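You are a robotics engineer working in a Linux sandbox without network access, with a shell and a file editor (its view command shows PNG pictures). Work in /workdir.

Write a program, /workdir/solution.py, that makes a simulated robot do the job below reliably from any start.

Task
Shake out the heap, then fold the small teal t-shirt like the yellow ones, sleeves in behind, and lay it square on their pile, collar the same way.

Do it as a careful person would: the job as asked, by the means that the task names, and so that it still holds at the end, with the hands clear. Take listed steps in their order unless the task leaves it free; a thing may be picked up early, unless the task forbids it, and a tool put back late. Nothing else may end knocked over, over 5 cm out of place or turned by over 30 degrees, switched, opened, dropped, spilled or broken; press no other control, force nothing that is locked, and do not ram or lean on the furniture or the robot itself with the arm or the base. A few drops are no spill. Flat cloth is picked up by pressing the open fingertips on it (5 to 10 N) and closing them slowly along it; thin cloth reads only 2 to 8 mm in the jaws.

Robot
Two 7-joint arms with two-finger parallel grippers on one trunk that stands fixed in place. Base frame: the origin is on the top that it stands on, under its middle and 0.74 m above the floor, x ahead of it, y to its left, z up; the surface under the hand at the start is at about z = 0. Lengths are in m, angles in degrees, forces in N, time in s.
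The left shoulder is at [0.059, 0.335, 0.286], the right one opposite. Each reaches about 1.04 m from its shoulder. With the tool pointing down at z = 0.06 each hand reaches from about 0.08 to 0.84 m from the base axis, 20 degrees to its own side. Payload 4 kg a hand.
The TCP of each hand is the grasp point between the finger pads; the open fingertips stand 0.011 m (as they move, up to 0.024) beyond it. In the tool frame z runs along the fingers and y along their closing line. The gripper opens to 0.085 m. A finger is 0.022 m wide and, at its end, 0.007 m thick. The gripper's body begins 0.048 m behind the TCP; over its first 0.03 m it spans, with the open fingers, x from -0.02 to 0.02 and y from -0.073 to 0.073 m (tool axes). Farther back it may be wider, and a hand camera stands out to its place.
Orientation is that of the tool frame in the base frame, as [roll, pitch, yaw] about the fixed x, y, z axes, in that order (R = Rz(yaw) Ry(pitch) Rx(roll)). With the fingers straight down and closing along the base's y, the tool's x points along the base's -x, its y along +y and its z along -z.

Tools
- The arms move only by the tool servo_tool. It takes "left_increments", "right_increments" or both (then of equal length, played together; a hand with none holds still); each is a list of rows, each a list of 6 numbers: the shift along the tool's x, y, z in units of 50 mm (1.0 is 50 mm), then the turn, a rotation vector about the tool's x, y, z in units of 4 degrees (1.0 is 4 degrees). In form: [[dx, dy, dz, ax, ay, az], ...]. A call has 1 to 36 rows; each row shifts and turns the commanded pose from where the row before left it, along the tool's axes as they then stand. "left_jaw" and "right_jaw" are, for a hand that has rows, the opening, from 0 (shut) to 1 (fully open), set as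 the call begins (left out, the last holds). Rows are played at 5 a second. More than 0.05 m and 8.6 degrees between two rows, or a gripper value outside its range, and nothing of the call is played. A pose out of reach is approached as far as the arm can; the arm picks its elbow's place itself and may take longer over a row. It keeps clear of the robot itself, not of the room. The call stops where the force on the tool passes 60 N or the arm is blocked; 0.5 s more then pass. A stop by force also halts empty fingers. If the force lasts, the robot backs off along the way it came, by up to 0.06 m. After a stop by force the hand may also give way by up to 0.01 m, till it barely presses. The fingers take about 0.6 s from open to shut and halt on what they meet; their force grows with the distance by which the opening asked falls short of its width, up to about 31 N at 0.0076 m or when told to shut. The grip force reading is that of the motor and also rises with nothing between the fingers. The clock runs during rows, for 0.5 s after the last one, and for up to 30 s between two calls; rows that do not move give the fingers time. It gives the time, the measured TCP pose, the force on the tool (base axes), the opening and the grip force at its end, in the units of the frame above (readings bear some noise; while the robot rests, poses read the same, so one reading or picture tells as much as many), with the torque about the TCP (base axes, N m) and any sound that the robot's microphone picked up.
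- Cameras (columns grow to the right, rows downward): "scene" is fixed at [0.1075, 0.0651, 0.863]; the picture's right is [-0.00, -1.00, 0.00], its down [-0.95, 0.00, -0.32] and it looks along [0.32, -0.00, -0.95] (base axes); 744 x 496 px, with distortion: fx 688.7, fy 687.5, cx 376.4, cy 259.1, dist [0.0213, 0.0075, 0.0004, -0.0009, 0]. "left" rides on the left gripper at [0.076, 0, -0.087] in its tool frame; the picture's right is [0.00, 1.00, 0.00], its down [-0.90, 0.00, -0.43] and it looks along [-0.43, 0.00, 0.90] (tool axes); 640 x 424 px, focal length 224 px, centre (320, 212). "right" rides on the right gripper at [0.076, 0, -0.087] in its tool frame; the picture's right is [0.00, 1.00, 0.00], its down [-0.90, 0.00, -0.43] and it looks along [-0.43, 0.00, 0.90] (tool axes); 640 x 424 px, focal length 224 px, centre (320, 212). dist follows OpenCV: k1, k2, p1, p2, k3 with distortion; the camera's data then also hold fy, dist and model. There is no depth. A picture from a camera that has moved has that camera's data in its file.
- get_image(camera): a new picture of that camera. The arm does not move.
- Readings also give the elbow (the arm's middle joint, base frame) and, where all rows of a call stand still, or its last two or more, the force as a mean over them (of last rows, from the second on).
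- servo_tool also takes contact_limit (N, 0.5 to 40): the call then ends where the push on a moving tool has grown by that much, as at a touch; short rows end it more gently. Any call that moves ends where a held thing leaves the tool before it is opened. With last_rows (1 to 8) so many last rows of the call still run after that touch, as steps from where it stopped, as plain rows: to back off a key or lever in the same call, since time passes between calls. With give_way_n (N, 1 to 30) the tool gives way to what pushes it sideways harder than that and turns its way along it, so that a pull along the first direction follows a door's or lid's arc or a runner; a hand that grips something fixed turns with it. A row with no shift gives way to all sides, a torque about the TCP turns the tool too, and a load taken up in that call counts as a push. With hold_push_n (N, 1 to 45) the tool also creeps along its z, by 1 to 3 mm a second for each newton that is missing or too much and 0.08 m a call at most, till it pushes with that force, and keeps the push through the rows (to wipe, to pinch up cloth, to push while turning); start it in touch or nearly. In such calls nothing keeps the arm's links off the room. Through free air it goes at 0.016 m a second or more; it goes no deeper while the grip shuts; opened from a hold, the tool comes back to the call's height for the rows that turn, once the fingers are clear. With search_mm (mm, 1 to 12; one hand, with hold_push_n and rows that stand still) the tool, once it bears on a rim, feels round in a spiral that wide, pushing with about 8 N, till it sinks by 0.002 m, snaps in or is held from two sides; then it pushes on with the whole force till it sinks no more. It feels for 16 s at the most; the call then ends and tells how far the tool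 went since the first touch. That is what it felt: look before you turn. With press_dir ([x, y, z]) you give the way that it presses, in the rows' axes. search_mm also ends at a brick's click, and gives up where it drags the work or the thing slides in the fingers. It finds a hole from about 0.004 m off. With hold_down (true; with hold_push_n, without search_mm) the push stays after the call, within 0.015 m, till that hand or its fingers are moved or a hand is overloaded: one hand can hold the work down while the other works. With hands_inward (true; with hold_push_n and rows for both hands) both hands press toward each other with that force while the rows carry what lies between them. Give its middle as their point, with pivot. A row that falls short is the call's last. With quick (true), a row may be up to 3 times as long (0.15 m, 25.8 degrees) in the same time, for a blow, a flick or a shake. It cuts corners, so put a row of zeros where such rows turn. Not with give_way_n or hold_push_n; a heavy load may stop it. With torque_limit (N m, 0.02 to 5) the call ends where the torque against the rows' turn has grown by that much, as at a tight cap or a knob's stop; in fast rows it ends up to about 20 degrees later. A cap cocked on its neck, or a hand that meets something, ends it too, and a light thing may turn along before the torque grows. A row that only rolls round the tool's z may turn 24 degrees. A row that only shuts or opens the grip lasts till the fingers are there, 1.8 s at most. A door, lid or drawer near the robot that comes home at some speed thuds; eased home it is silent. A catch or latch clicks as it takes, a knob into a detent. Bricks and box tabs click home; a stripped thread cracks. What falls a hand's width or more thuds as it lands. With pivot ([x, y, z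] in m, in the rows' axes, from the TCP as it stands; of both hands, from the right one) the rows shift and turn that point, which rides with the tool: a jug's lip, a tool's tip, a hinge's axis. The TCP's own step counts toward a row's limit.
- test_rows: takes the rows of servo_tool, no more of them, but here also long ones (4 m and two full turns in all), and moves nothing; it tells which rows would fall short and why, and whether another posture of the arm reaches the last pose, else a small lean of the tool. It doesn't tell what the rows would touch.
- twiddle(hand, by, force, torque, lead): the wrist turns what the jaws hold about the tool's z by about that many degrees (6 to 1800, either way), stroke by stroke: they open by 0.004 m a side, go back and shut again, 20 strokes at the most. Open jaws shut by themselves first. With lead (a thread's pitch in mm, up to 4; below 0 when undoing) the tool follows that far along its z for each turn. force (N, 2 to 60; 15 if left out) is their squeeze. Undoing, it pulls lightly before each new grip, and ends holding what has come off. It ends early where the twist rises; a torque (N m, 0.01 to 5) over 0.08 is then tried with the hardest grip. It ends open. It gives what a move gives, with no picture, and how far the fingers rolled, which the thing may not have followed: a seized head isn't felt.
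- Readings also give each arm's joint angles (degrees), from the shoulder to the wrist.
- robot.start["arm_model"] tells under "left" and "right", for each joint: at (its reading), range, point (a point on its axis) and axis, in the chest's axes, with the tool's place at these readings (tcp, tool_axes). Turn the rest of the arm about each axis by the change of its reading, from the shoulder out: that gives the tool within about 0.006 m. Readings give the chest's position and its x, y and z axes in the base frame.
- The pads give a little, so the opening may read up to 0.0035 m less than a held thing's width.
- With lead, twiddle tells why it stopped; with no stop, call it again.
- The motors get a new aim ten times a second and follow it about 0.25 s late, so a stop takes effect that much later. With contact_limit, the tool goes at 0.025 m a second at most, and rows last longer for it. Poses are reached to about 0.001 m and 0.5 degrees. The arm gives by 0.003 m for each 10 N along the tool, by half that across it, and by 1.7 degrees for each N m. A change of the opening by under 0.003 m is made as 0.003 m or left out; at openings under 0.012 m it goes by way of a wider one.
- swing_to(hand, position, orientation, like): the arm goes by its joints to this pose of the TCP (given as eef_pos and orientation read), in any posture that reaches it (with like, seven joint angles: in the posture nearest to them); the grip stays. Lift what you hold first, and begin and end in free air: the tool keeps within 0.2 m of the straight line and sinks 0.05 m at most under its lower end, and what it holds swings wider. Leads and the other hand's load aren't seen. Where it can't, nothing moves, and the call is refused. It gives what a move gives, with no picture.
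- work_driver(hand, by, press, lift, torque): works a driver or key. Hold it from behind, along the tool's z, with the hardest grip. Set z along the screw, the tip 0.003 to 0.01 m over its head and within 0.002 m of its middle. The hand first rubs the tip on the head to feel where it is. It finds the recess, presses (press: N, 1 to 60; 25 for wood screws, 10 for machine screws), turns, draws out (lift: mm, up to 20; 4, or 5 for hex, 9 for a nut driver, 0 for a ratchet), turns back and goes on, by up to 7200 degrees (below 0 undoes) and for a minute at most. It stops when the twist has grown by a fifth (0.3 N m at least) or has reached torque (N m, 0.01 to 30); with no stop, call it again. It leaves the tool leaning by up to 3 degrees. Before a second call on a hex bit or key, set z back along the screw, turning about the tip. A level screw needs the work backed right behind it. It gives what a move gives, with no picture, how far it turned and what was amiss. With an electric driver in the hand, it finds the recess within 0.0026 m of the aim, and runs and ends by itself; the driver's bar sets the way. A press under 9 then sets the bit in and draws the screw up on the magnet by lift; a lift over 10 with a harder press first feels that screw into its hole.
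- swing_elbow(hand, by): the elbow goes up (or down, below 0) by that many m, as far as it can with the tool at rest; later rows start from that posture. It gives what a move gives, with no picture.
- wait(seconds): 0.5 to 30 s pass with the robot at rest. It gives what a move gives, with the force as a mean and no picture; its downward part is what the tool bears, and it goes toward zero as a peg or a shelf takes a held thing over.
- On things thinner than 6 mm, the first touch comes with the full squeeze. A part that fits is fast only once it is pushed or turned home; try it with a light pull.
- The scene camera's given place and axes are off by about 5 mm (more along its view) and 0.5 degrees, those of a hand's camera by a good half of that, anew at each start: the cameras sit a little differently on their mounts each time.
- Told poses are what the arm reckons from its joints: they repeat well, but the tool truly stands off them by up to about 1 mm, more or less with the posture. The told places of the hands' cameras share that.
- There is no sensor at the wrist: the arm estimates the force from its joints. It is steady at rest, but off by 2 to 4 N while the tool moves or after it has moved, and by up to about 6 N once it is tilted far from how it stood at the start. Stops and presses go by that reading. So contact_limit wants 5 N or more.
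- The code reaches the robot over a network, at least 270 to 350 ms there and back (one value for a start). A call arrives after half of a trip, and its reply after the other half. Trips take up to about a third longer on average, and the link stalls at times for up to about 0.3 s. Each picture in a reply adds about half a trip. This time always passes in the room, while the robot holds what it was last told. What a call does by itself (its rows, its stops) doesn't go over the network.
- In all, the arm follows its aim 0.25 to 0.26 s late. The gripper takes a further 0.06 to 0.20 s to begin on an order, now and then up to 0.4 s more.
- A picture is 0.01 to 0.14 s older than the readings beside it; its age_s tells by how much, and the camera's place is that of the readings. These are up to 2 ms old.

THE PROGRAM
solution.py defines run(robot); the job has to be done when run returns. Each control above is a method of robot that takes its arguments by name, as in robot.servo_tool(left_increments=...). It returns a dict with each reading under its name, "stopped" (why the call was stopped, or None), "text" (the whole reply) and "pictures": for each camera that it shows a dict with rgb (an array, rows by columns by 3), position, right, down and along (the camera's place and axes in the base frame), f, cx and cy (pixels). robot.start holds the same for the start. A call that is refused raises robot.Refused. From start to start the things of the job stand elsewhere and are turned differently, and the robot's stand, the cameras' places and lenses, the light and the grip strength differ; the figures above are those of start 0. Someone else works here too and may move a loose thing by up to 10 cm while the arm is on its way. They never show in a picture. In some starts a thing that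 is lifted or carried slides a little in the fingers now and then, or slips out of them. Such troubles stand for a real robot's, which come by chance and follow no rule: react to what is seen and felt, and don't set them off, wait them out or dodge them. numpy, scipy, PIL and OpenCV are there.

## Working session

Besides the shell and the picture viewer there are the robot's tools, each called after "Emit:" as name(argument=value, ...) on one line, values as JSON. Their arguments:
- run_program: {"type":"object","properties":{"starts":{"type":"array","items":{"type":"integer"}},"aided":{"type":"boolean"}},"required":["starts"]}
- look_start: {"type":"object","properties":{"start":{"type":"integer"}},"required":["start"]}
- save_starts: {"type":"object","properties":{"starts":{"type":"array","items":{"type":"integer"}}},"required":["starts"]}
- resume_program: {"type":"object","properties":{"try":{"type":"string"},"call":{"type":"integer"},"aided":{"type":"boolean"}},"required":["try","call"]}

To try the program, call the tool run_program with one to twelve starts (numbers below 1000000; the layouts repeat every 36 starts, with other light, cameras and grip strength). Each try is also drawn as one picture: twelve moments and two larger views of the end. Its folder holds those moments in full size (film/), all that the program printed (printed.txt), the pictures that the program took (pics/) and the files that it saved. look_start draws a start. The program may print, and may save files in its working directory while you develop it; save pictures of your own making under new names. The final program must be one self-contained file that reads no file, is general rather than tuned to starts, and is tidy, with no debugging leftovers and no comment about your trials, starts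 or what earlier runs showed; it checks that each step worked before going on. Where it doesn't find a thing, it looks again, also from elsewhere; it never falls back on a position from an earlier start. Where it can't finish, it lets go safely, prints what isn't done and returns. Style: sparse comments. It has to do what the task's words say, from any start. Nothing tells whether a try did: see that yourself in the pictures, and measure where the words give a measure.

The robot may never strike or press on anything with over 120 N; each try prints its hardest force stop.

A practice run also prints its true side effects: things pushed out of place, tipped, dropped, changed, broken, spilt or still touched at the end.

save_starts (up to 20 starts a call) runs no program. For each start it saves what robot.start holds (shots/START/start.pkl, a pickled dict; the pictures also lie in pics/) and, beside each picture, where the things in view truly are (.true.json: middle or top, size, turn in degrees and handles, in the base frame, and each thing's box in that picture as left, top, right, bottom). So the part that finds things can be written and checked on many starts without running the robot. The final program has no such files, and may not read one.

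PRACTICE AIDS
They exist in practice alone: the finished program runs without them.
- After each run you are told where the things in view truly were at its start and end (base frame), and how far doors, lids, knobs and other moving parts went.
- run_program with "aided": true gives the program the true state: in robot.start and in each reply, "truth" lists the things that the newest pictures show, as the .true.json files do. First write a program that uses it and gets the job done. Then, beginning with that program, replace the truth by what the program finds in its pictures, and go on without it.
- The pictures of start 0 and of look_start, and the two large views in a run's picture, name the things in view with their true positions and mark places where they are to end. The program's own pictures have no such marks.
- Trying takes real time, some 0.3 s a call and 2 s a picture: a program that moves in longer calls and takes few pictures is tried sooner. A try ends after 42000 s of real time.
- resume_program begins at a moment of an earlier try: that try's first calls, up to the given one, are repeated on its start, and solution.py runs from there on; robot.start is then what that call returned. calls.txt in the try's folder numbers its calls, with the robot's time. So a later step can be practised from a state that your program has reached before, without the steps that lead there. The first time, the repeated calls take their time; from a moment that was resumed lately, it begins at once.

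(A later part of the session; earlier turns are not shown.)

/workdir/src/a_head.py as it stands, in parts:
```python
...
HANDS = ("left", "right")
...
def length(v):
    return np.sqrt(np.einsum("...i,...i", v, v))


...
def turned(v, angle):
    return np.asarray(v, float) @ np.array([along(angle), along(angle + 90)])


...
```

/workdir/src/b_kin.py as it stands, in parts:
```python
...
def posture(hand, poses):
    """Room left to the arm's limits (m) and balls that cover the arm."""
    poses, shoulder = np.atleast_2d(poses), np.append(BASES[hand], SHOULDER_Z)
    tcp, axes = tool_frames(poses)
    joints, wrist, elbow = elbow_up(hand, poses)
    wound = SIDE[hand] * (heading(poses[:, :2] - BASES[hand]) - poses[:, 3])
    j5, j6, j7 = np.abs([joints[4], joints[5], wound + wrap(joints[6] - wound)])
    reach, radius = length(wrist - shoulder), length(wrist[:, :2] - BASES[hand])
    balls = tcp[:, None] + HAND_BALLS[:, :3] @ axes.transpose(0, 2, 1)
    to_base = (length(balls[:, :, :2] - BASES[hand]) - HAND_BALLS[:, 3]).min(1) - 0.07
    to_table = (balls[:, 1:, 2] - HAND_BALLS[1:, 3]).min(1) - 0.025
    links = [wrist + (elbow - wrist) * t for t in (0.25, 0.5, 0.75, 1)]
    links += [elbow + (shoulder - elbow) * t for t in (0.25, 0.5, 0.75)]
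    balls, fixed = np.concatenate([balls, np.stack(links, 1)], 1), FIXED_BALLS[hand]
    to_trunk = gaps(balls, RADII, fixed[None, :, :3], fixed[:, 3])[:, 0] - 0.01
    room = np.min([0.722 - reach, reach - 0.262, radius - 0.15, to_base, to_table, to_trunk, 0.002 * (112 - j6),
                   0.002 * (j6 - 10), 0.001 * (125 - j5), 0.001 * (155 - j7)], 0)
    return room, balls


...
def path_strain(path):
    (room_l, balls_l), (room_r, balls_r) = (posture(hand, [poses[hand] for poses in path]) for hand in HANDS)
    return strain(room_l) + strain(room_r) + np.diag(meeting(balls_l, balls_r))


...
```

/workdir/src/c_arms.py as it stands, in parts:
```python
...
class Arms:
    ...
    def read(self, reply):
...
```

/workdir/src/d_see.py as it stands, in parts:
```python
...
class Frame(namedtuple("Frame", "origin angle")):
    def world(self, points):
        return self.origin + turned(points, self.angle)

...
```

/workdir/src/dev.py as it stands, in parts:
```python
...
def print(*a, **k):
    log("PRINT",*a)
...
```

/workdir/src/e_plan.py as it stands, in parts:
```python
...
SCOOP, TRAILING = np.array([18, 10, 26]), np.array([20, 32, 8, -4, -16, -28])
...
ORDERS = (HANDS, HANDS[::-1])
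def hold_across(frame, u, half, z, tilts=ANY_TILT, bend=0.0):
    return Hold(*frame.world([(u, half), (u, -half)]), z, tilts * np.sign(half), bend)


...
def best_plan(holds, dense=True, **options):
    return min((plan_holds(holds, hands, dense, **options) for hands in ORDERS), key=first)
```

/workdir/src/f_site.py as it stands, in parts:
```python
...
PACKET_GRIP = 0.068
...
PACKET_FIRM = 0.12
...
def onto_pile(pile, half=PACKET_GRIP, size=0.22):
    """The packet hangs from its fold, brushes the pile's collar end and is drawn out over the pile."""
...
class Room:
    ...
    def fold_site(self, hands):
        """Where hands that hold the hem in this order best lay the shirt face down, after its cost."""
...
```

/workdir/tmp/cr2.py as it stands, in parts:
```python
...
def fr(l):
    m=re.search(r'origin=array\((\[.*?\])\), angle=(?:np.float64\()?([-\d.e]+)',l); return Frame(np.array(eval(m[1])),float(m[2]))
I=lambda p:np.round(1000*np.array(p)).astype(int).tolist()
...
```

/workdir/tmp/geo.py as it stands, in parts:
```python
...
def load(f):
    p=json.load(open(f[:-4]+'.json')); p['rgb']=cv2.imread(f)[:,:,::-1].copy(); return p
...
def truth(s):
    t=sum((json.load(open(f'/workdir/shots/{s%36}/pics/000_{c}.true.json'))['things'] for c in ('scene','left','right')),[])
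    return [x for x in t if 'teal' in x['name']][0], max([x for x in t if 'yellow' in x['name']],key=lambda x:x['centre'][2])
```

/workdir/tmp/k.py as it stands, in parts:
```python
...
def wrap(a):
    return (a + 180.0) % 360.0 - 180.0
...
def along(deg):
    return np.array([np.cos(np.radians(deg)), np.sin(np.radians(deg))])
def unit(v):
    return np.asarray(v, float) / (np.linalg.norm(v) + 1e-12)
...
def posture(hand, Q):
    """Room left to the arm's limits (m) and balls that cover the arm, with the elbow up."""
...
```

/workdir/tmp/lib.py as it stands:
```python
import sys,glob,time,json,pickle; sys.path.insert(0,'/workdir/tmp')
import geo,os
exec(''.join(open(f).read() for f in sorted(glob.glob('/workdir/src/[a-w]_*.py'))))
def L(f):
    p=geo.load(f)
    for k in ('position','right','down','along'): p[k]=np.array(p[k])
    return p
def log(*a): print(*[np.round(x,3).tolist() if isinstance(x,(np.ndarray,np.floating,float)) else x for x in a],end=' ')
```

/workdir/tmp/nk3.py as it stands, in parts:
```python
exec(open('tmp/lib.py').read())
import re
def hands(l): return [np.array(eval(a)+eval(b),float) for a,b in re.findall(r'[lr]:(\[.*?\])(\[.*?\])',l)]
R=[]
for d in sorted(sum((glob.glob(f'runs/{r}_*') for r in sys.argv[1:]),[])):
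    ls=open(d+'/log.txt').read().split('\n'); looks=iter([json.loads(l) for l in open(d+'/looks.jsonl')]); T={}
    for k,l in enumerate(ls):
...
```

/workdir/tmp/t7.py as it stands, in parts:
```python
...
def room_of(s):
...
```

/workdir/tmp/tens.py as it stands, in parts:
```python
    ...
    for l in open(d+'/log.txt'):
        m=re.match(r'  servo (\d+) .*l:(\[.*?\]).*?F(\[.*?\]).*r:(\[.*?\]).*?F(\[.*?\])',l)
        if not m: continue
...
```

View /workdir/runs/020_start87/film.png

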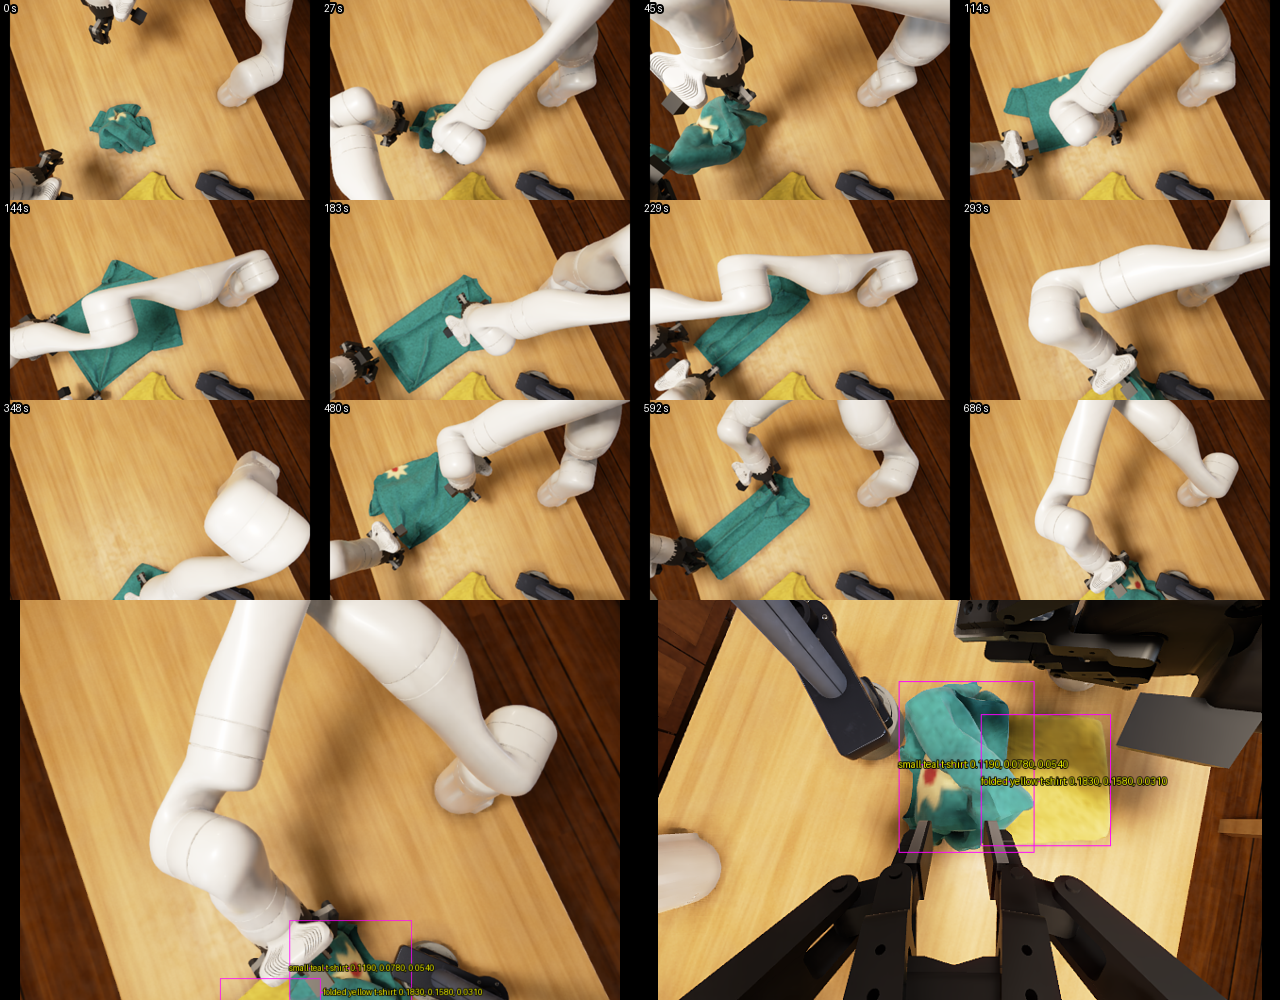

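```bash
cd /workdir && cat > tmp/gw.py <<'E'
exec(open('tmp/lib.py').read())
import re
def hands(l): return [np.array(eval(a)+eval(b),float) for a,b in re.findall(r'[lr]:(\[.*?\])(\[.*?\])',l)]
W=lambda l:' '.join('%.1f/%2.0f'%(1000*float(a),float(b)) for a,b in re.findall(r' w([\d.]+) g([-\d.]+)',l))
for d in sorted(sum((glob.glob(f'runs/{r}_*') for r in sys.argv[1:]),[])):
    ls=open(d+'/log.txt').read().split('\n'); tr=lambda l:eval(l[l.index('[(['):])[0]
    for i in [k for k,l in enumerate(ls) if l.startswith('stack')]:
      try:
        t0=tr([l for l in ls[:i] if '[([' in l][-1])
        g=[k for k in range(i,len(ls)) if 'jaw 0 ' in ls[k]][0]; a,b=hands(ls[g]); F=[eval(x)[2] for x in re.findall(r'F(\[.*?\])',ls[g])]
        k=[k for k in range(g,len(ls)) if '[([' in ls[k]][0]; th=tr(ls[k]); sv=[l for l in ls[:k] if l.startswith('  servo')][-1]
        res=[l for l in ls[i+1:] if l.startswith(('RESULT','stack','TROUBLE'))][0]
        if not res.startswith('RES'): continue
        lo,hi=[eval(x) for x in re.findall(r'\[.*?\]',res)[:2]]
        D=lambda t,j:1000*length(np.subtract(t[0][j],t[0][j+1]))
        inw=unit(b[:2]-a[:2])
        print(d[-2:],'z %2.0f %2.0f'%(a[2]*1000,b[2]*1000),'F %2.0f %2.0f'%tuple(F),'sl %2.0f %2.0f'%(a[4:]@inw,-b[4:]@inw),'w',W(ls[g]),'->',W(sv),'hem %3.0f -> %3.0f'%(D(t0,0),D(th,0)),'top',t0[3],'width %.0f'%(1000*(hi[1]-lo[1])))
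      except IndexError: pass
E
python tmp/gw.py 019 020
```

```text
73 z  7  8 F  6  7 sl 20 10 w 5.4/44 6.8/44 -> 4.8/44 6.5/44 hem  53 -> 105 top 0.04 width 225
74 z  6 10 F  2  4 sl 20 10 w 7.6/34 6.5/34 -> 7.3/34 6.5/34 hem  72 -> 108 top 0.05 width 196
75 z  8  9 F  7  2 sl 20 10 w 5.9/27 6.7/16 -> 5.6/27 6.3/14 hem  55 ->  85 top 0.041 width 207
76 z  9  7 F  2  6 sl 10 20 w 5.3/32 5.6/32 -> 4.6/32 4.9/31 hem  56 ->  91 top 0.045 width 200
77 z  7  7 F  5  7 sl  1 30 w 6.9/41 4.3/41 -> 6.0/41 3.6/40 hem  33 ->  87 top 0.037 width 208
78 z  7  6 F  5  6 sl 10 30 w 6.8/10 6.5/23 -> 6.5/ 9 5.1/23 hem  52 -> 115 top 0.036 width 213
79 z  7 12 F  5  4 sl 19 11 w 6.4/25 5.6/25 -> 5.2/24 4.4/25 hem  53 -> 116 top 0.042 width 203
80 z  8  9 F  1  2 sl 20  1 w 7.2/12 7.2/34 -> 6.5/10 6.8/34 hem  64 ->  80 top 0.039 width 184
81 z  7 10 F  7  3 sl 20 10 w 5.5/39 4.3/40 -> 5.5/39 4.3/39 hem  48 -> 106 top 0.041 width 210
82 z  8  9 F  4  4 sl 20 11 w 6.7/23 5.6/24 -> 6.0/24 4.8/24 hem  47 ->  97 top 0.045 width 206
83 z  7 12 F  3 -0 sl 20  0 w 5.8/44 6.4/44 -> 4.8/44 6.1/44 hem  33 ->  78 top 0.042 width 184
84 z  5 10 F  4  6 sl 20 10 w 6.8/35 6.5/42 -> 6.5/32 6.1/42 hem  51 ->  74 top 0.047 width 195
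85 z  7 13 F  3  3 sl 20  0 w 7.7/22 5.6/22 -> 6.5/21 4.3/22 hem  21 ->  63 top 0.039 width 198
85 z 51 50 F  2  2 sl 20 10 w 2.8/22 4.0/22 -> 2.8/22 4.0/22 hem  85 -> 120 top 0.081 width 237
86 z  8  7 F  8  6 sl  0 30 w 6.3/45 5.9/45 -> 5.9/45 5.2/45 hem  46 ->  87 top 0.037 width 193
86 z 55 51 F  2  3 sl 10 20 w 3.3/44 5.6/45 -> 3.0/45 5.6/45 hem  95 ->  81 top 0.077 width 195
87 z 10  6 F  2  5 sl -0 30 w 3.0/37 4.9/37 -> 2.3/37 3.4/37 hem  51 -> 208 top 0.044 width 273
88 z  6  9 F  4  5 sl 20 10 w 8.0/17 7.7/29 -> 7.1/15 6.8/29 hem  43 ->  64 top 0.038 width 195
88 z 50 55 F  2  1 sl 10 20 w 4.1/29 2.7/29 -> 4.1/29 2.4/29 hem  71 -> 117 top 0.077 width 232
89 z  6  9 F  5 -0 sl 10 21 w 6.5/35 6.7/13 -> 6.0/35 6.5/11 hem  23 ->  72 top 0.037 width 187
89 z 50 50 F  2 -3 sl  0 30 w 4.5/34 1.5/34 -> 4.0/34 1.5/34 hem  76 -> 142 top 0.078 width 242
90 z  6 10 F  6  6 sl 30 -0 w 6.3/44 6.3/44 -> 5.6/44 5.6/43 hem  38 ->  75 top 0.04 width 192
90 z 49 50 F  4  1 sl 19 21 w 2.0/44 3.3/44 -> 2.0/44 3.3/44 hem  86 -> 116 top 0.075 width 223
91 z  5  9 F  3  4 sl 20  0 w 7.2/14 8.1/25 -> 6.4/13 7.2/24 hem  31 ->  95 top 0.045 width 199
91 z 51 54 F  2  1 sl 20 10 w 3.2/25 6.4/25 -> 2.9/25 6.4/24 hem 108 ->  96 top 0.08 width 204
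92 z  5  8 F  6  3 sl 11 20 w 6.0/27 6.0/28 -> 5.7/27 5.7/28 hem  51 ->  83 top 0.043 width 198
92 z  6 10 F  8  6 sl 10 20 w 6.9/28 7.5/28 -> 5.7/28 6.3/28 hem  63 ->  80 top 0.05 width 190
93 z  7  9 F  7  1 sl 19 10 w 7.2/21 7.7/ 8 -> 6.4/18 7.2/ 6 hem  26 ->  75 top 0.046 width 196
93 z 54 55 F  1  1 sl 30 -15 w 4.8/34 4.0/34 -> 4.5/34 4.0/34 hem  85 ->  89 top 0.079 width 204
94 z  6 10 F  7  8 sl 19 20 w 7.2/26 6.7/26 -> 6.4/26 6.4/26 hem  35 ->  75 top 0.044 width 197
94 z 51 50 F  4  6 sl -15 39 w 4.5/25 6.4/26 -> 4.5/26 6.1/26 hem  91 ->  75 top 0.077 width 213
95 z  4  8 F  1  3 sl 10 30 w 7.2/14 8.0/20 -> 7.2/13 7.2/20 hem  22 ->  65 top 0.039 width 180
95 z  8  6 F  2  5 sl 20 30 w 7.2/20 8.0/20 -> 6.4/19 6.8/20 hem  37 ->  92 top 0.044 width 197
96 z  7  9 F  3  4 sl 19 10 w 5.1/35 6.7/36 -> 4.8/36 6.4/36 hem  59 ->  96 top 0.034 width 198
96 z 51 50 F  1  2 sl  1 20 w 5.1/36 6.1/36 -> 4.8/36 6.1/36 hem 121 ->  90 top 0.078 width 202
```

```bash
cd /workdir && tail -n 16 runs/020_start87/log.txt | grep -v "look" | sed 's/F\[[^]]*\]//g; s/np.float64//g' | cut -c1-420; echo; awk '/^stack/{n++} n==2' runs/020_start87/log.txt | grep -v "look\|elbow\|still\|crease" | grep "jaw 0 \|^[a-zA-Z]" | sed 's/F\[[^]]*\]//g; s/np.float64//g' | cut -c1-150 | head -24
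```

```text
  servo 22   t 661.9 real 48  l:[0.081,0.116,0.205][151,-51,-31]  w0.0034 g37.3 r:[0.197,0.042,0.208][151,-26,15]  w0.0023 g36.1 right hand out of reach, approached as far as the arm can: row 8 (row 8: joint 1 at its end (1 is at the shoulder); short by 0.011 m and 0.0 degrees)
  elbow right [175.4, -50.0, 92.0, 105.9, 23.9, 62.4, 64.5] [175.3, -49.9, 92.0, 105.9, 23.9, 62.5, 64.5] 0.276
  servo 15   t 665.5 real 17  l:[0.081,0.117,0.205][151,-51,-31]  w0.0034 g36.5 r:[0.197,0.042,0.208][151,-26,15]  w0.0023 g37.2 right hand out of reach, approached as far as the arm can: row 1 (row 1: joint 1 at its end (1 is at the shoulder); short by 0.011 m and 0.0 degrees)
  elbow right [175.4, -50.0, 92.0, 105.9, 23.9, 62.5, 64.4] [175.4, -50.0, 92.0, 106.0, 23.9, 62.5, 64.4] 0.276
  servo 15   t 669.2 real 16  l:[0.081,0.117,0.205][152,-51,-31]  w0.0034 g36.8 r:[0.197,0.042,0.208][151,-26,15]  w0.0023 g37.4 right hand out of reach, approached as far as the arm can: row 1 (row 1: joint 1 at its end (1 is at the shoulder); short by 0.011 m and 0.0 degrees)
  elbow right [175.4, -50.0, 92.0, 106.0, 23.9, 62.5, 64.4] [175.4, -50.7, 91.2, 106.0, 24.9, 62.8, 63.4] 0.28
  servo 15   t 672.9 real 15  l:[0.082,0.116,0.205][151,-51,-31]  w0.0034 g36.6 r:[0.197,0.042,0.208][151,-26,15]  w0.0023 g37.0 right hand out of reach, approached as far as the arm can: row 1 (row 1: joint 1 at its end (1 is at the shoulder); short by 0.011 m and 0.0 degrees)
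  servo 3   t 673.9 real 16  l:[0.082,0.116,0.176][151,-51,-32]  w0.0034 g36.9 r:[0.197,0.041,0.189][151,-26,15]  w0.0023 g36.7 right hand out of reach, approached as far as the arm can: row 1 (row 1: joint 1 at its end (1 is at the shoulder); short by 0.011 m and 1.0 degrees)
  elbow right [175.3, -49.7, 95.4, 108.4, 23.3, 58.3, 66.6] [175.2, -50.4, 94.5, 108.4, 24.4, 58.7, 65.5] 0.273
  servo 3   t 677.6 real 16  l:[0.082,0.116,0.177][151,-51,-31]  w0.0034 g36.9 r:[0.197,0.041,0.187][151,-26,15]  w0.0023 g36.9 right hand out of reach, approached as far as the arm can: row 1 (row 1: joint 1 at its end (1 is at the shoulder); short by 0.008 m and 1.0 degrees)
  elbow right [175.3, -51.9, 93.4, 108.6, 26.3, 59.0, 63.6] [175.3, -52.6, 92.6, 108.6, 27.3, 59.4, 62.6] 0.286
  servo 3   t 681.3 real 17  l:[0.082,0.116,0.177][151,-51,-31]  w0.0034 g36.6 r:[0.197,0.041,0.186][151,-26,15]  w0.0023 g37.5 right hand out of reach, approached as far as the arm can: row 1 (row 1: joint 1 at its end (1 is at the shoulder); short by 0.007 m and 1.0 degrees)
  elbow right [175.4, -52.7, 92.7, 108.7, 27.4, 59.2, 62.6] [175.4, -52.6, 92.7, 108.7, 27.4, 59.2, 62.6] 0.286
  servo 3   t 684.9 real 17  l:[0.082,0.116,0.177][151,-51,-31]  w0.0034 g36.8 r:[0.197,0.041,0.184][151,-26,15]  w0.0023 g36.7 right hand out of reach, approached as far as the arm can: row 1 (row 1: joint 1 at its end (1 is at the shoulder); short by 0.006 m and 1.0 degrees)
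  servo 1 jaw 0.03 t 686.3 real 20  l:[0.082,0.116,0.177][151,-51,-31]  w0.0296 g0.0 r:[0.197,0.041,0.184][151,-26,15]  w0.0304 g0.1
PRINT The teal shirt does not lie neatly folded on the pile: a hand fell short of its aim.

stack 38.893 ('left', 'right') 0.241 0.067
  servo 1 jaw 0 t 329.9 real 57  l:[0.174,0.27,0.054][-18,-34,-8]  w0.0023 g36.3 r:[0.302,0.229,0.049][-18,-41,3]  w0.0 g29.1
TROUBLE the cloth is not in the fingers
hem 2.577 0.064 Match(mean=(0.0291297657626103), worst=(0.05), overhang=(0.00430651633894152), frame=Frame(origin=array([0.28283496, 0.08082953]), ang
lift 0.994 ('right', 'left')
  servo 1 jaw 0 t 350.6 real 94  l:[0.362,0.329,0.18][55,0,0]  w0.0532 g0.2 r:[0.204,0.102,0.046][55,6,8]  w0.0068 g29.9
watch 2.187 2.187 0.003
lay_out 1.62 Frame(origin=array([0.69701043, 0.05281215]), angle=-180) ('right', 'left') 0.13
carry 2.426
hem 3.404 0.036 Match(mean=(0.035768137822617126), worst=(0.05), overhang=(0.012549048407191924), frame=Frame(origin=array([ 0.52692125, -0.17433038])
lift 2.172 ('right', 'left')
  servo 1 jaw 0 t 406.4 real 125  l:[0.701,-0.012,0.001][17,15,4]  w0.0027 g4.4 r:[0.477,-0.078,0.001][17,10,3]  w0.0034 g11.3
watch 2.415 2.415 0.003
lay_out 3.256 Frame(origin=array([ 0.60493   , -0.22852027]), angle=135) ('right', 'left') 0.142
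carry 4.369
hem 1.08 0.085 Match(mean=(0.032172047570261285), worst=(0.05), overhang=(0.03984175699090938), frame=Frame(origin=array([ 0.26613243, -0.05254271]), 
face 0.287 0.808 0.024
site -1 ('left', 'right') 13.464 Frame(origin=array([0.5021762 , 0.12011522]), angle=(-121.25466525989549)) 4.899
site -1 ('right', 'left') 9.389 Frame(origin=array([ 0.30127186, -0.16966672]), angle=(51.20343969246542)) 78.623
lift 4.899 ('left', 'right')
  servo 1 jaw 0 t 497.1 real 73  l:[0.47,0.047,0.0][-116,-4,-9]  w0.0042 g8.3 r:[0.344,-0.2,0.002][-117,1,0]  w0.0034 g13.1
watch 2.473 2.473 0.009
carry 3.91
hem 0.326 0.135 Match(mean=(0.0019360404122889857), worst=(0.00795829536985801), overhang=(0.003712484669392551), frame=Frame(origin=array([0.51811423
```

```bash
cd /workdir && cat > tmp/t11.py <<'E'
__name__='x'
exec(open('tmp/t7.py').read())
for s in range(36):
    t=geo.truth(s)[1]; pile=Frame(np.array(t['centre'][:2]),t['yaw']+90)
    p=best_plan(onto_pile(pile),firm=.12)
    def d(poses):
        a,b=poses['left'],poses['right']; i=unit(b[:2]-a[:2]); return '(%d %d|%d %d)'%(a[4:]@i,-b[4:]@i,a[4:]@along(pile.angle),b[4:]@along(pile.angle))
    if p.cost>4: print(s,np.round(pile.origin,2),int(wrap(pile.angle)),'%.1f'%p.cost,p.hands[0],*[d(l[-1]) for l in p.legs],np.round(path_strain([l[-1] for l in p.legs]),1))
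E
python tmp/t11.py
```

```text
1 [ 0.23 -0.12] 2 8.0 right (19 0|0 0) (19 0|0 0) (19 0|0 0) (19 0|-16 -16) (19 0|-16 -28) [0. 0. 0. 0. 0.]
4 [0.27 0.52] -167 5.6 left (9 39|0 17) (9 39|0 35) (9 39|0 17) (10 39|20 8) (11 40|20 -4) [0.  0.1 0.  0.1 0. ]
6 [0.31 0.48] 179 4.4 left (9 29|0 18) (9 29|0 36) (9 29|0 18) (10 29|20 8) (10 29|20 8) [0.  0.  0.  0.1 0. ]
15 [0.18 0.16] -120 7.7 left (-14 39|0 0) (-14 39|0 0) (-14 39|0 0) (-13 40|-15 8) (-12 39|32 8) [0.1 0.3 0.  0.9 0.3]
20 [0.34 0.44] -151 4.7 left (9 29|0 0) (9 29|0 0) (9 29|0 0) (12 31|19 -15) (12 31|19 -15) [0. 0. 0. 0. 0.]
21 [ 0.24 -0.1 ] 3 7.1 right (19 0|0 0) (19 0|0 0) (19 0|0 0) (19 0|-15 -15) (19 0|-15 -15) [0.  0.  0.  0.  0.8]
22 [ 0.24 -0.14] 30 4.7 right (9 19|0 0) (9 19|0 0) (9 19|0 0) (10 21|7 -15) (9 20|-4 -15) [0. 0. 0. 0. 0.]
23 [0.66 0.3 ] 154 5.3 left (9 29|0 0) (9 29|0 0) (9 29|0 0) (9 29|-4 -3) (10 29|-15 -4) [0. 0. 0. 0. 0.]
27 [0.34 0.56] -152 9.0 left (9 39|0 -18) (9 39|0 -18) (9 39|0 -18) (12 43|20 -28) (12 43|20 -28) [0.  0.  0.  0.1 0.3]
29 [0.3  0.58] 165 10.0 left (29 39|-18 36) (29 39|-18 36) (29 39|-18 18) (29 40|7 20) (29 39|7 8) [2.1 0.8 0.1 0.  0. ]
30 [0.28 0.41] -155 4.3 left (19 29|17 0) (19 29|17 0) (19 29|17 0) (20 29|19 8) (21 30|19 -3) [0.1 0.7 0.  0.  0. ]
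31 [0.36 0.45] -153 5.4 left (0 39|0 0) (0 39|0 0) (0 39|0 0) (1 40|20 -3) (2 41|20 -16) [0.  0.  0.  0.2 0. ]
```

```bash
cd /workdir && cat > tmp/t12.py <<'E'
__name__='x'
exec(open('tmp/t7.py').read())
def tr(f,pile):
    f=Frame(f.world((.215,0)),f.angle)
    return best_plan([hold_across(f, 0.01, .068, 0, SCOOP),hold_across(f, 0.05, .068, 0.1), hold_across(f, 0.1, .068, 0.295)]+onto_pile(pile),firm=.12)
def show(p):
    path=sum(p.legs,[]); st=path_strain(path)
    for poses,c in zip(path,st):
        a,b=poses['left'],poses['right']; i=unit(b[:2]-a[:2]); n=turned(i,90)
        print(np.round(a[:3],2),np.round(b[:2],2),'yaw %d %d sl %d %d ti %d %d strain %.1f'%(a[3],b[3],a[4:]@i,-b[4:]@i,a[4:]@n,b[4:]@n,c),[int(1000*posture(h,poses[h])[0][0]) for h in HANDS])
if sys.argv[1]=='s':
    r=room_of(15); p=tr(Frame(np.array([.52,.121]),245),r.pile); print(p.cost); show(p)
else:
  for s in map(int,sys.argv[1:]):
    r=room_of(s); o=[]
    for hands in ORDERS:
        c,f=r.fold_site(hands); o.append('%5.1f (%.2f %5.2f %4d) dense transfer %5.1f'%(c,*f.origin,wrap(f.angle),tr(f,r.pile).cost))
    print(s,' | '.join(o),flush=True)
E
python tmp/t12.py s; ls tmp/room*.pkl | wc -l; ls shots | wc -l
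```

```text
26.449274536158406
[ 0.49 -0.11  0.  ] [ 0.36 -0.05] yaw -24 -24 sl 9 29 ti 17 9 strain 0.4 [21, 22]
[ 0.47 -0.15  0.1 ] [ 0.35 -0.09] yaw -24 -24 sl 9 19 ti 17 0 strain 0.0 [63, 45]
[ 0.46 -0.17  0.2 ] [ 0.34 -0.11] yaw -25 -25 sl 9 19 ti 17 0 strain 0.0 [31, 59]
[ 0.45 -0.19  0.3 ] [ 0.33 -0.14] yaw -25 -25 sl 9 19 ti 35 0 strain 0.0 [30, 68]
[ 0.42 -0.13  0.3 ] [ 0.28 -0.13] yaw 0 0 sl 9 19 ti 17 0 strain 0.0 [61, 76]
[ 0.37 -0.07  0.3 ] [ 0.25 -0.13] yaw 25 25 sl 9 19 ti 0 0 strain 0.1 [46, 27]
[ 0.32 -0.02  0.3 ] [ 0.23 -0.12] yaw 50 50 sl 9 19 ti 0 17 strain 0.0 [60, 40]
[0.25 0.02 0.3 ] [ 0.22 -0.11] yaw 75 75 sl 9 19 ti 0 0 strain 0.1 [31, 24]
[0.18 0.06 0.3 ] [ 0.21 -0.08] yaw 99 99 sl 9 19 ti -17 0 strain 0.2 [17, 71]
[0.12 0.07 0.3 ] [ 0.2  -0.04] yaw 125 125 sl 9 19 ti -35 0 strain 0.3 [15, 68]
[0.06 0.08 0.3 ] [0.18 0.02] yaw 149 149 sl -14 19 ti -51 0 strain 0.7 [9, 53]
[0.05 0.07 0.22] [0.17 0.  ] yaw 149 149 sl -29 19 ti -51 0 strain 0.3 [15, 48]
[0.08 0.11 0.2 ] [0.2  0.05] yaw 149 149 sl -29 19 ti -51 0 strain 0.1 [20, 48]
[0.11 0.17 0.14] [0.23 0.11] yaw 149 149 sl -29 29 ti -35 0 strain 0.6 [11, 33]
[0.15 0.24 0.07] [0.26 0.16] yaw 149 149 sl -27 29 ti -34 -10 strain 1.4 [17, 41]
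[0.17 0.28 0.06] [0.28 0.2 ] yaw 149 149 sl -26 30 ti -34 0 strain 0.2 [18, 32]
29
36
```

```bash
cd /workdir && sed -i 's/0.001 \* (155 - j7)/0.001 * (164 - j7)/' src/b_kin.py && (python tmp/t12.py 15 1 4 5 6 7 20 21 > tmp/o1 & python tmp/t12.py 22 23 27 29 32 33 14 18 > tmp/o2; wait); cat tmp/o1 tmp/o2; python - <<'E'
import pickle
s=pickle.load(open('shots/0/start.pkl','rb'))
m=s['arm_model']['left']; print([j['range'] for j in (m['joints'] if isinstance(m,dict) and 'joints' in m else m)])
E
```

```text
15   9.3 (0.30 -0.18   49) dense transfer  12.0 |  10.9 (0.51  0.09 -117) dense transfer  26.5
1  13.8 (0.55 -0.09  103) dense transfer  12.3 |  13.1 (0.55 -0.10  106) dense transfer  11.5
4  13.0 (0.30  0.20  -78) dense transfer  10.3 |  11.0 (0.39  0.15 -104) dense transfer  11.0
5  16.0 (0.16 -0.26   49) dense transfer   3.6 |  24.1 (0.15 -0.26   48) dense transfer   3.6
6  12.4 (0.38  0.11  -95) dense transfer   8.6 |   9.4 (0.38  0.15 -104) dense transfer   8.2
7  13.1 (0.31 -0.04  -79) dense transfer   8.5 |  20.6 (0.30 -0.04  -79) dense transfer   8.5
20   9.0 (0.27  0.22  -65) dense transfer   7.4 |   8.5 (0.44 -0.14  114) dense transfer  11.4
21  14.9 (0.55 -0.08  103) dense transfer  11.4 |  13.0 (0.55 -0.03  117) dense transfer   9.6
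22  16.5 (0.54 -0.04  106) dense transfer  14.3 |  12.0 (0.55 -0.06  125) dense transfer  10.9
23   8.9 (0.30  0.24  -60) dense transfer   7.7 |  10.2 (0.46  0.17 -118) dense transfer   9.7
27  12.8 (0.27  0.22  -65) dense transfer  12.5 |  11.5 (0.44  0.12 -114) dense transfer  13.5
29  14.2 (0.39  0.19  -95) dense transfer  17.7 |  12.8 (0.39  0.15 -104) dense transfer  18.4
32  19.3 (0.16  0.00  -45) dense transfer   6.8 |  58.0 (0.11 -0.05  -30) dense transfer   6.9
33  13.4 (0.27 -0.02  -73) dense transfer   8.5 |  15.5 (0.41  0.04 -112) dense transfer   6.4
14   7.1 (0.30 -0.21   71) dense transfer   5.5 |   6.0 (0.44  0.13 -113) dense transfer   4.5
18  12.5 (0.25 -0.00  -68) dense transfer   8.5 |  13.8 (0.45  0.01 -131) dense transfer  10.0Traceback (most recent call last):
  File "<stdin>", line 3, in <module>
TypeError: string indices must be integers, not 'str'
```

```bash
cd /workdir && cat > tmp/t13.py <<'E'
import sys; sys.argv=['x','s'][:1]+['35'][:0]+['s']
src=open('tmp/t12.py').read().split("if sys.argv[1]")[0]; exec(src)
r=room_of(15); f=Frame(np.array([.51,.09]),-117)
p=best_plan([hold_across(f, 0.21, PACKET_GRIP, 0.01, SCOOP)] + onto_pile(r.pile)[1::3], False, firm=PACKET_FIRM); print(p.cost,p.hands); show(p)
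g=Frame(f.world((.215,0)),f.angle)
for z in (0,.01):
  p=best_plan([hold_across(g, 0.01, PACKET_GRIP, z, SCOOP)] + onto_pile(r.pile)[1::3], False, firm=PACKET_FIRM); print(p.cost,p.hands)
p=best_plan([hold_across(g, 0.01, .068, 0, SCOOP),hold_across(g, 0.05, .068, 0.1), hold_across(g, 0.1, .068, 0.295)]+ onto_pile(r.pile)[1::3], False, firm=PACKET_FIRM); print(p.cost,p.hands); show(p)
s=pickle.load(open('shots/0/start.pkl','rb')); print(s['arm_model']['left']['range'])
E
python tmp/t13.py
```

```text
6.668256502237434 ('left', 'right')
[ 0.48 -0.13  0.01] [ 0.35 -0.07] yaw -27 -27 sl -14 39 ti 17 9 strain 0.6 [27, 22]
[0.05 0.07 0.22] [0.17 0.  ] yaw 149 149 sl -14 39 ti -35 0 strain 1.3 [0, 32]
[0.17 0.28 0.06] [0.29 0.2 ] yaw 149 149 sl -12 39 ti -32 -10 strain 0.5 [11, 46]
6.830014832823978 ('left', 'right')
6.544560144062158 ('left', 'right')
7.894468063116044 ('left', 'right')
[ 0.47 -0.14  0.  ] [ 0.35 -0.08] yaw -27 -26 sl 0 29 ti 17 9 strain 0.6 [21, 22]
[ 0.45 -0.18  0.1 ] [ 0.33 -0.12] yaw -27 -27 sl 0 29 ti 17 0 strain 0.0 [99, 29]
[ 0.43 -0.22  0.3 ] [ 0.31 -0.16] yaw -27 -27 sl 0 29 ti 17 0 strain 0.1 [22, 59]
[0.05 0.07 0.22] [0.17 0.  ] yaw 149 149 sl -14 29 ti -35 0 strain 1.3 [0, 43]
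[0.17 0.28 0.06] [0.29 0.2 ] yaw 149 149 sl -12 29 ti -32 -10 strain 0.6 [11, 53]
[[-175.0, 175.0], [-126.0, 126.0], [-175.0, 175.0], [2.0, 145.0], [-175.0, 175.0], [-117.0, 117.0], [-175.0, 175.0]]
```

```bash
cd /workdir && cat > tmp/t13.py <<'E'
import sys; sys.argv=['x','s']
src=open('tmp/t12.py').read().split("if sys.argv[1]")[0]; exec(src)
for s,f in ((15,Frame(np.array([.51,.09]),-117)),(15,Frame(np.array([.3,-.18]),49)),(29,Frame(np.array([.39,.15]),-104)),(27,Frame(np.array([.44,.12]),-114)),(22,Frame(np.array([.54,-.04]),106)),(1,Frame(np.array([.55,-.09]),103))):
  r=room_of(s); pile=r.pile; g=Frame(f.world((.215,0)),f.angle)
  up=[hold_across(g, 0.01, .068, 0, SCOOP),hold_across(g, 0.05, .068, 0.1), hold_across(g, 0.1, .068, 0.295)]
  P=[]
  for via in (None,pile.origin,pile.world((.12,0))+[.12,0],pile.world((.12,0))+[.2,0],np.array([.35,0])):
    p=best_plan(up+([] if via is None else [hold_across(Frame(via,pile.angle),0,-.068,.31)])+onto_pile(pile),firm=.12); P.append(p)
  print(s,[round(float(p.cost),1) for p in P])
  if f.angle==-117: show(min(P,key=first))
E
python tmp/t13.py
```

```text
15 [25.7, 25.4, 26.0, 26.1, 27.4]
[ 0.47 -0.14  0.  ] [ 0.35 -0.08] yaw -27 -26 sl 0 29 ti 17 9 strain 0.6 [21, 22]
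[ 0.45 -0.18  0.1 ] [ 0.33 -0.12] yaw -27 -27 sl 0 29 ti 17 0 strain 0.0 [99, 29]
[ 0.44 -0.2   0.2 ] [ 0.32 -0.14] yaw -27 -27 sl 0 29 ti 17 0 strain 0.0 [69, 46]
[ 0.43 -0.22  0.3 ] [ 0.31 -0.16] yaw -27 -27 sl 0 29 ti 17 0 strain 0.1 [22, 59]
[ 0.41 -0.15  0.3 ] [ 0.28 -0.14] yaw -4 -4 sl 0 29 ti 0 0 strain 0.0 [31, 59]
[ 0.39 -0.08  0.3 ] [ 0.26 -0.12] yaw 17 17 sl 0 29 ti 0 17 strain 0.0 [49, 28]
[ 0.35 -0.02  0.3 ] [ 0.25 -0.1 ] yaw 39 39 sl 0 29 ti 0 17 strain 0.0 [61, 52]
[0.31 0.04 0.3 ] [ 0.24 -0.08] yaw 61 61 sl 0 29 ti 0 17 strain 0.4 [53, 12]
[0.26 0.09 0.3 ] [ 0.24 -0.04] yaw 83 83 sl 0 29 ti 0 0 strain 0.0 [30, 60]
[0.21 0.14 0.31] [0.25 0.01] yaw 105 105 sl 0 29 ti -17 0 strain 0.0 [26, 83]
[0.16 0.17 0.31] [0.25 0.06] yaw 127 127 sl 0 29 ti -35 0 strain 0.0 [26, 69]
[0.12 0.19 0.31] [0.24 0.12] yaw 149 149 sl -29 29 ti -35 0 strain 0.9 [8, 52]
[0.06 0.08 0.3 ] [0.18 0.02] yaw 149 149 sl -29 29 ti -51 0 strain 0.4 [12, 51]
[0.05 0.07 0.22] [0.17 0.  ] yaw 149 149 sl -29 29 ti -51 0 strain 0.1 [24, 43]
[0.08 0.11 0.2 ] [0.2  0.05] yaw 149 149 sl -29 29 ti -51 0 strain 0.1 [23, 44]
[0.11 0.17 0.14] [0.23 0.11] yaw 149 149 sl -29 29 ti -35 0 strain 0.6 [11, 42]
[0.15 0.24 0.07] [0.26 0.16] yaw 149 149 sl -27 29 ti -34 -10 strain 1.4 [17, 50]
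[0.17 0.28 0.06] [0.28 0.2 ] yaw 149 149 sl -26 30 ti -34 0 strain 0.0 [27, 41]
15 [12.0, 12.8, 12.1, 12.4, 12.5]
29 [18.3, 20.6, 68.2, 136.7, 17.2]
27 [13.5, 14.4, 14.1, 15.1, 15.0]
22 [14.3, 15.4, 14.6, 14.9, 14.5]
1 [12.5, 12.8, 12.6, 12.8, 12.6]
```

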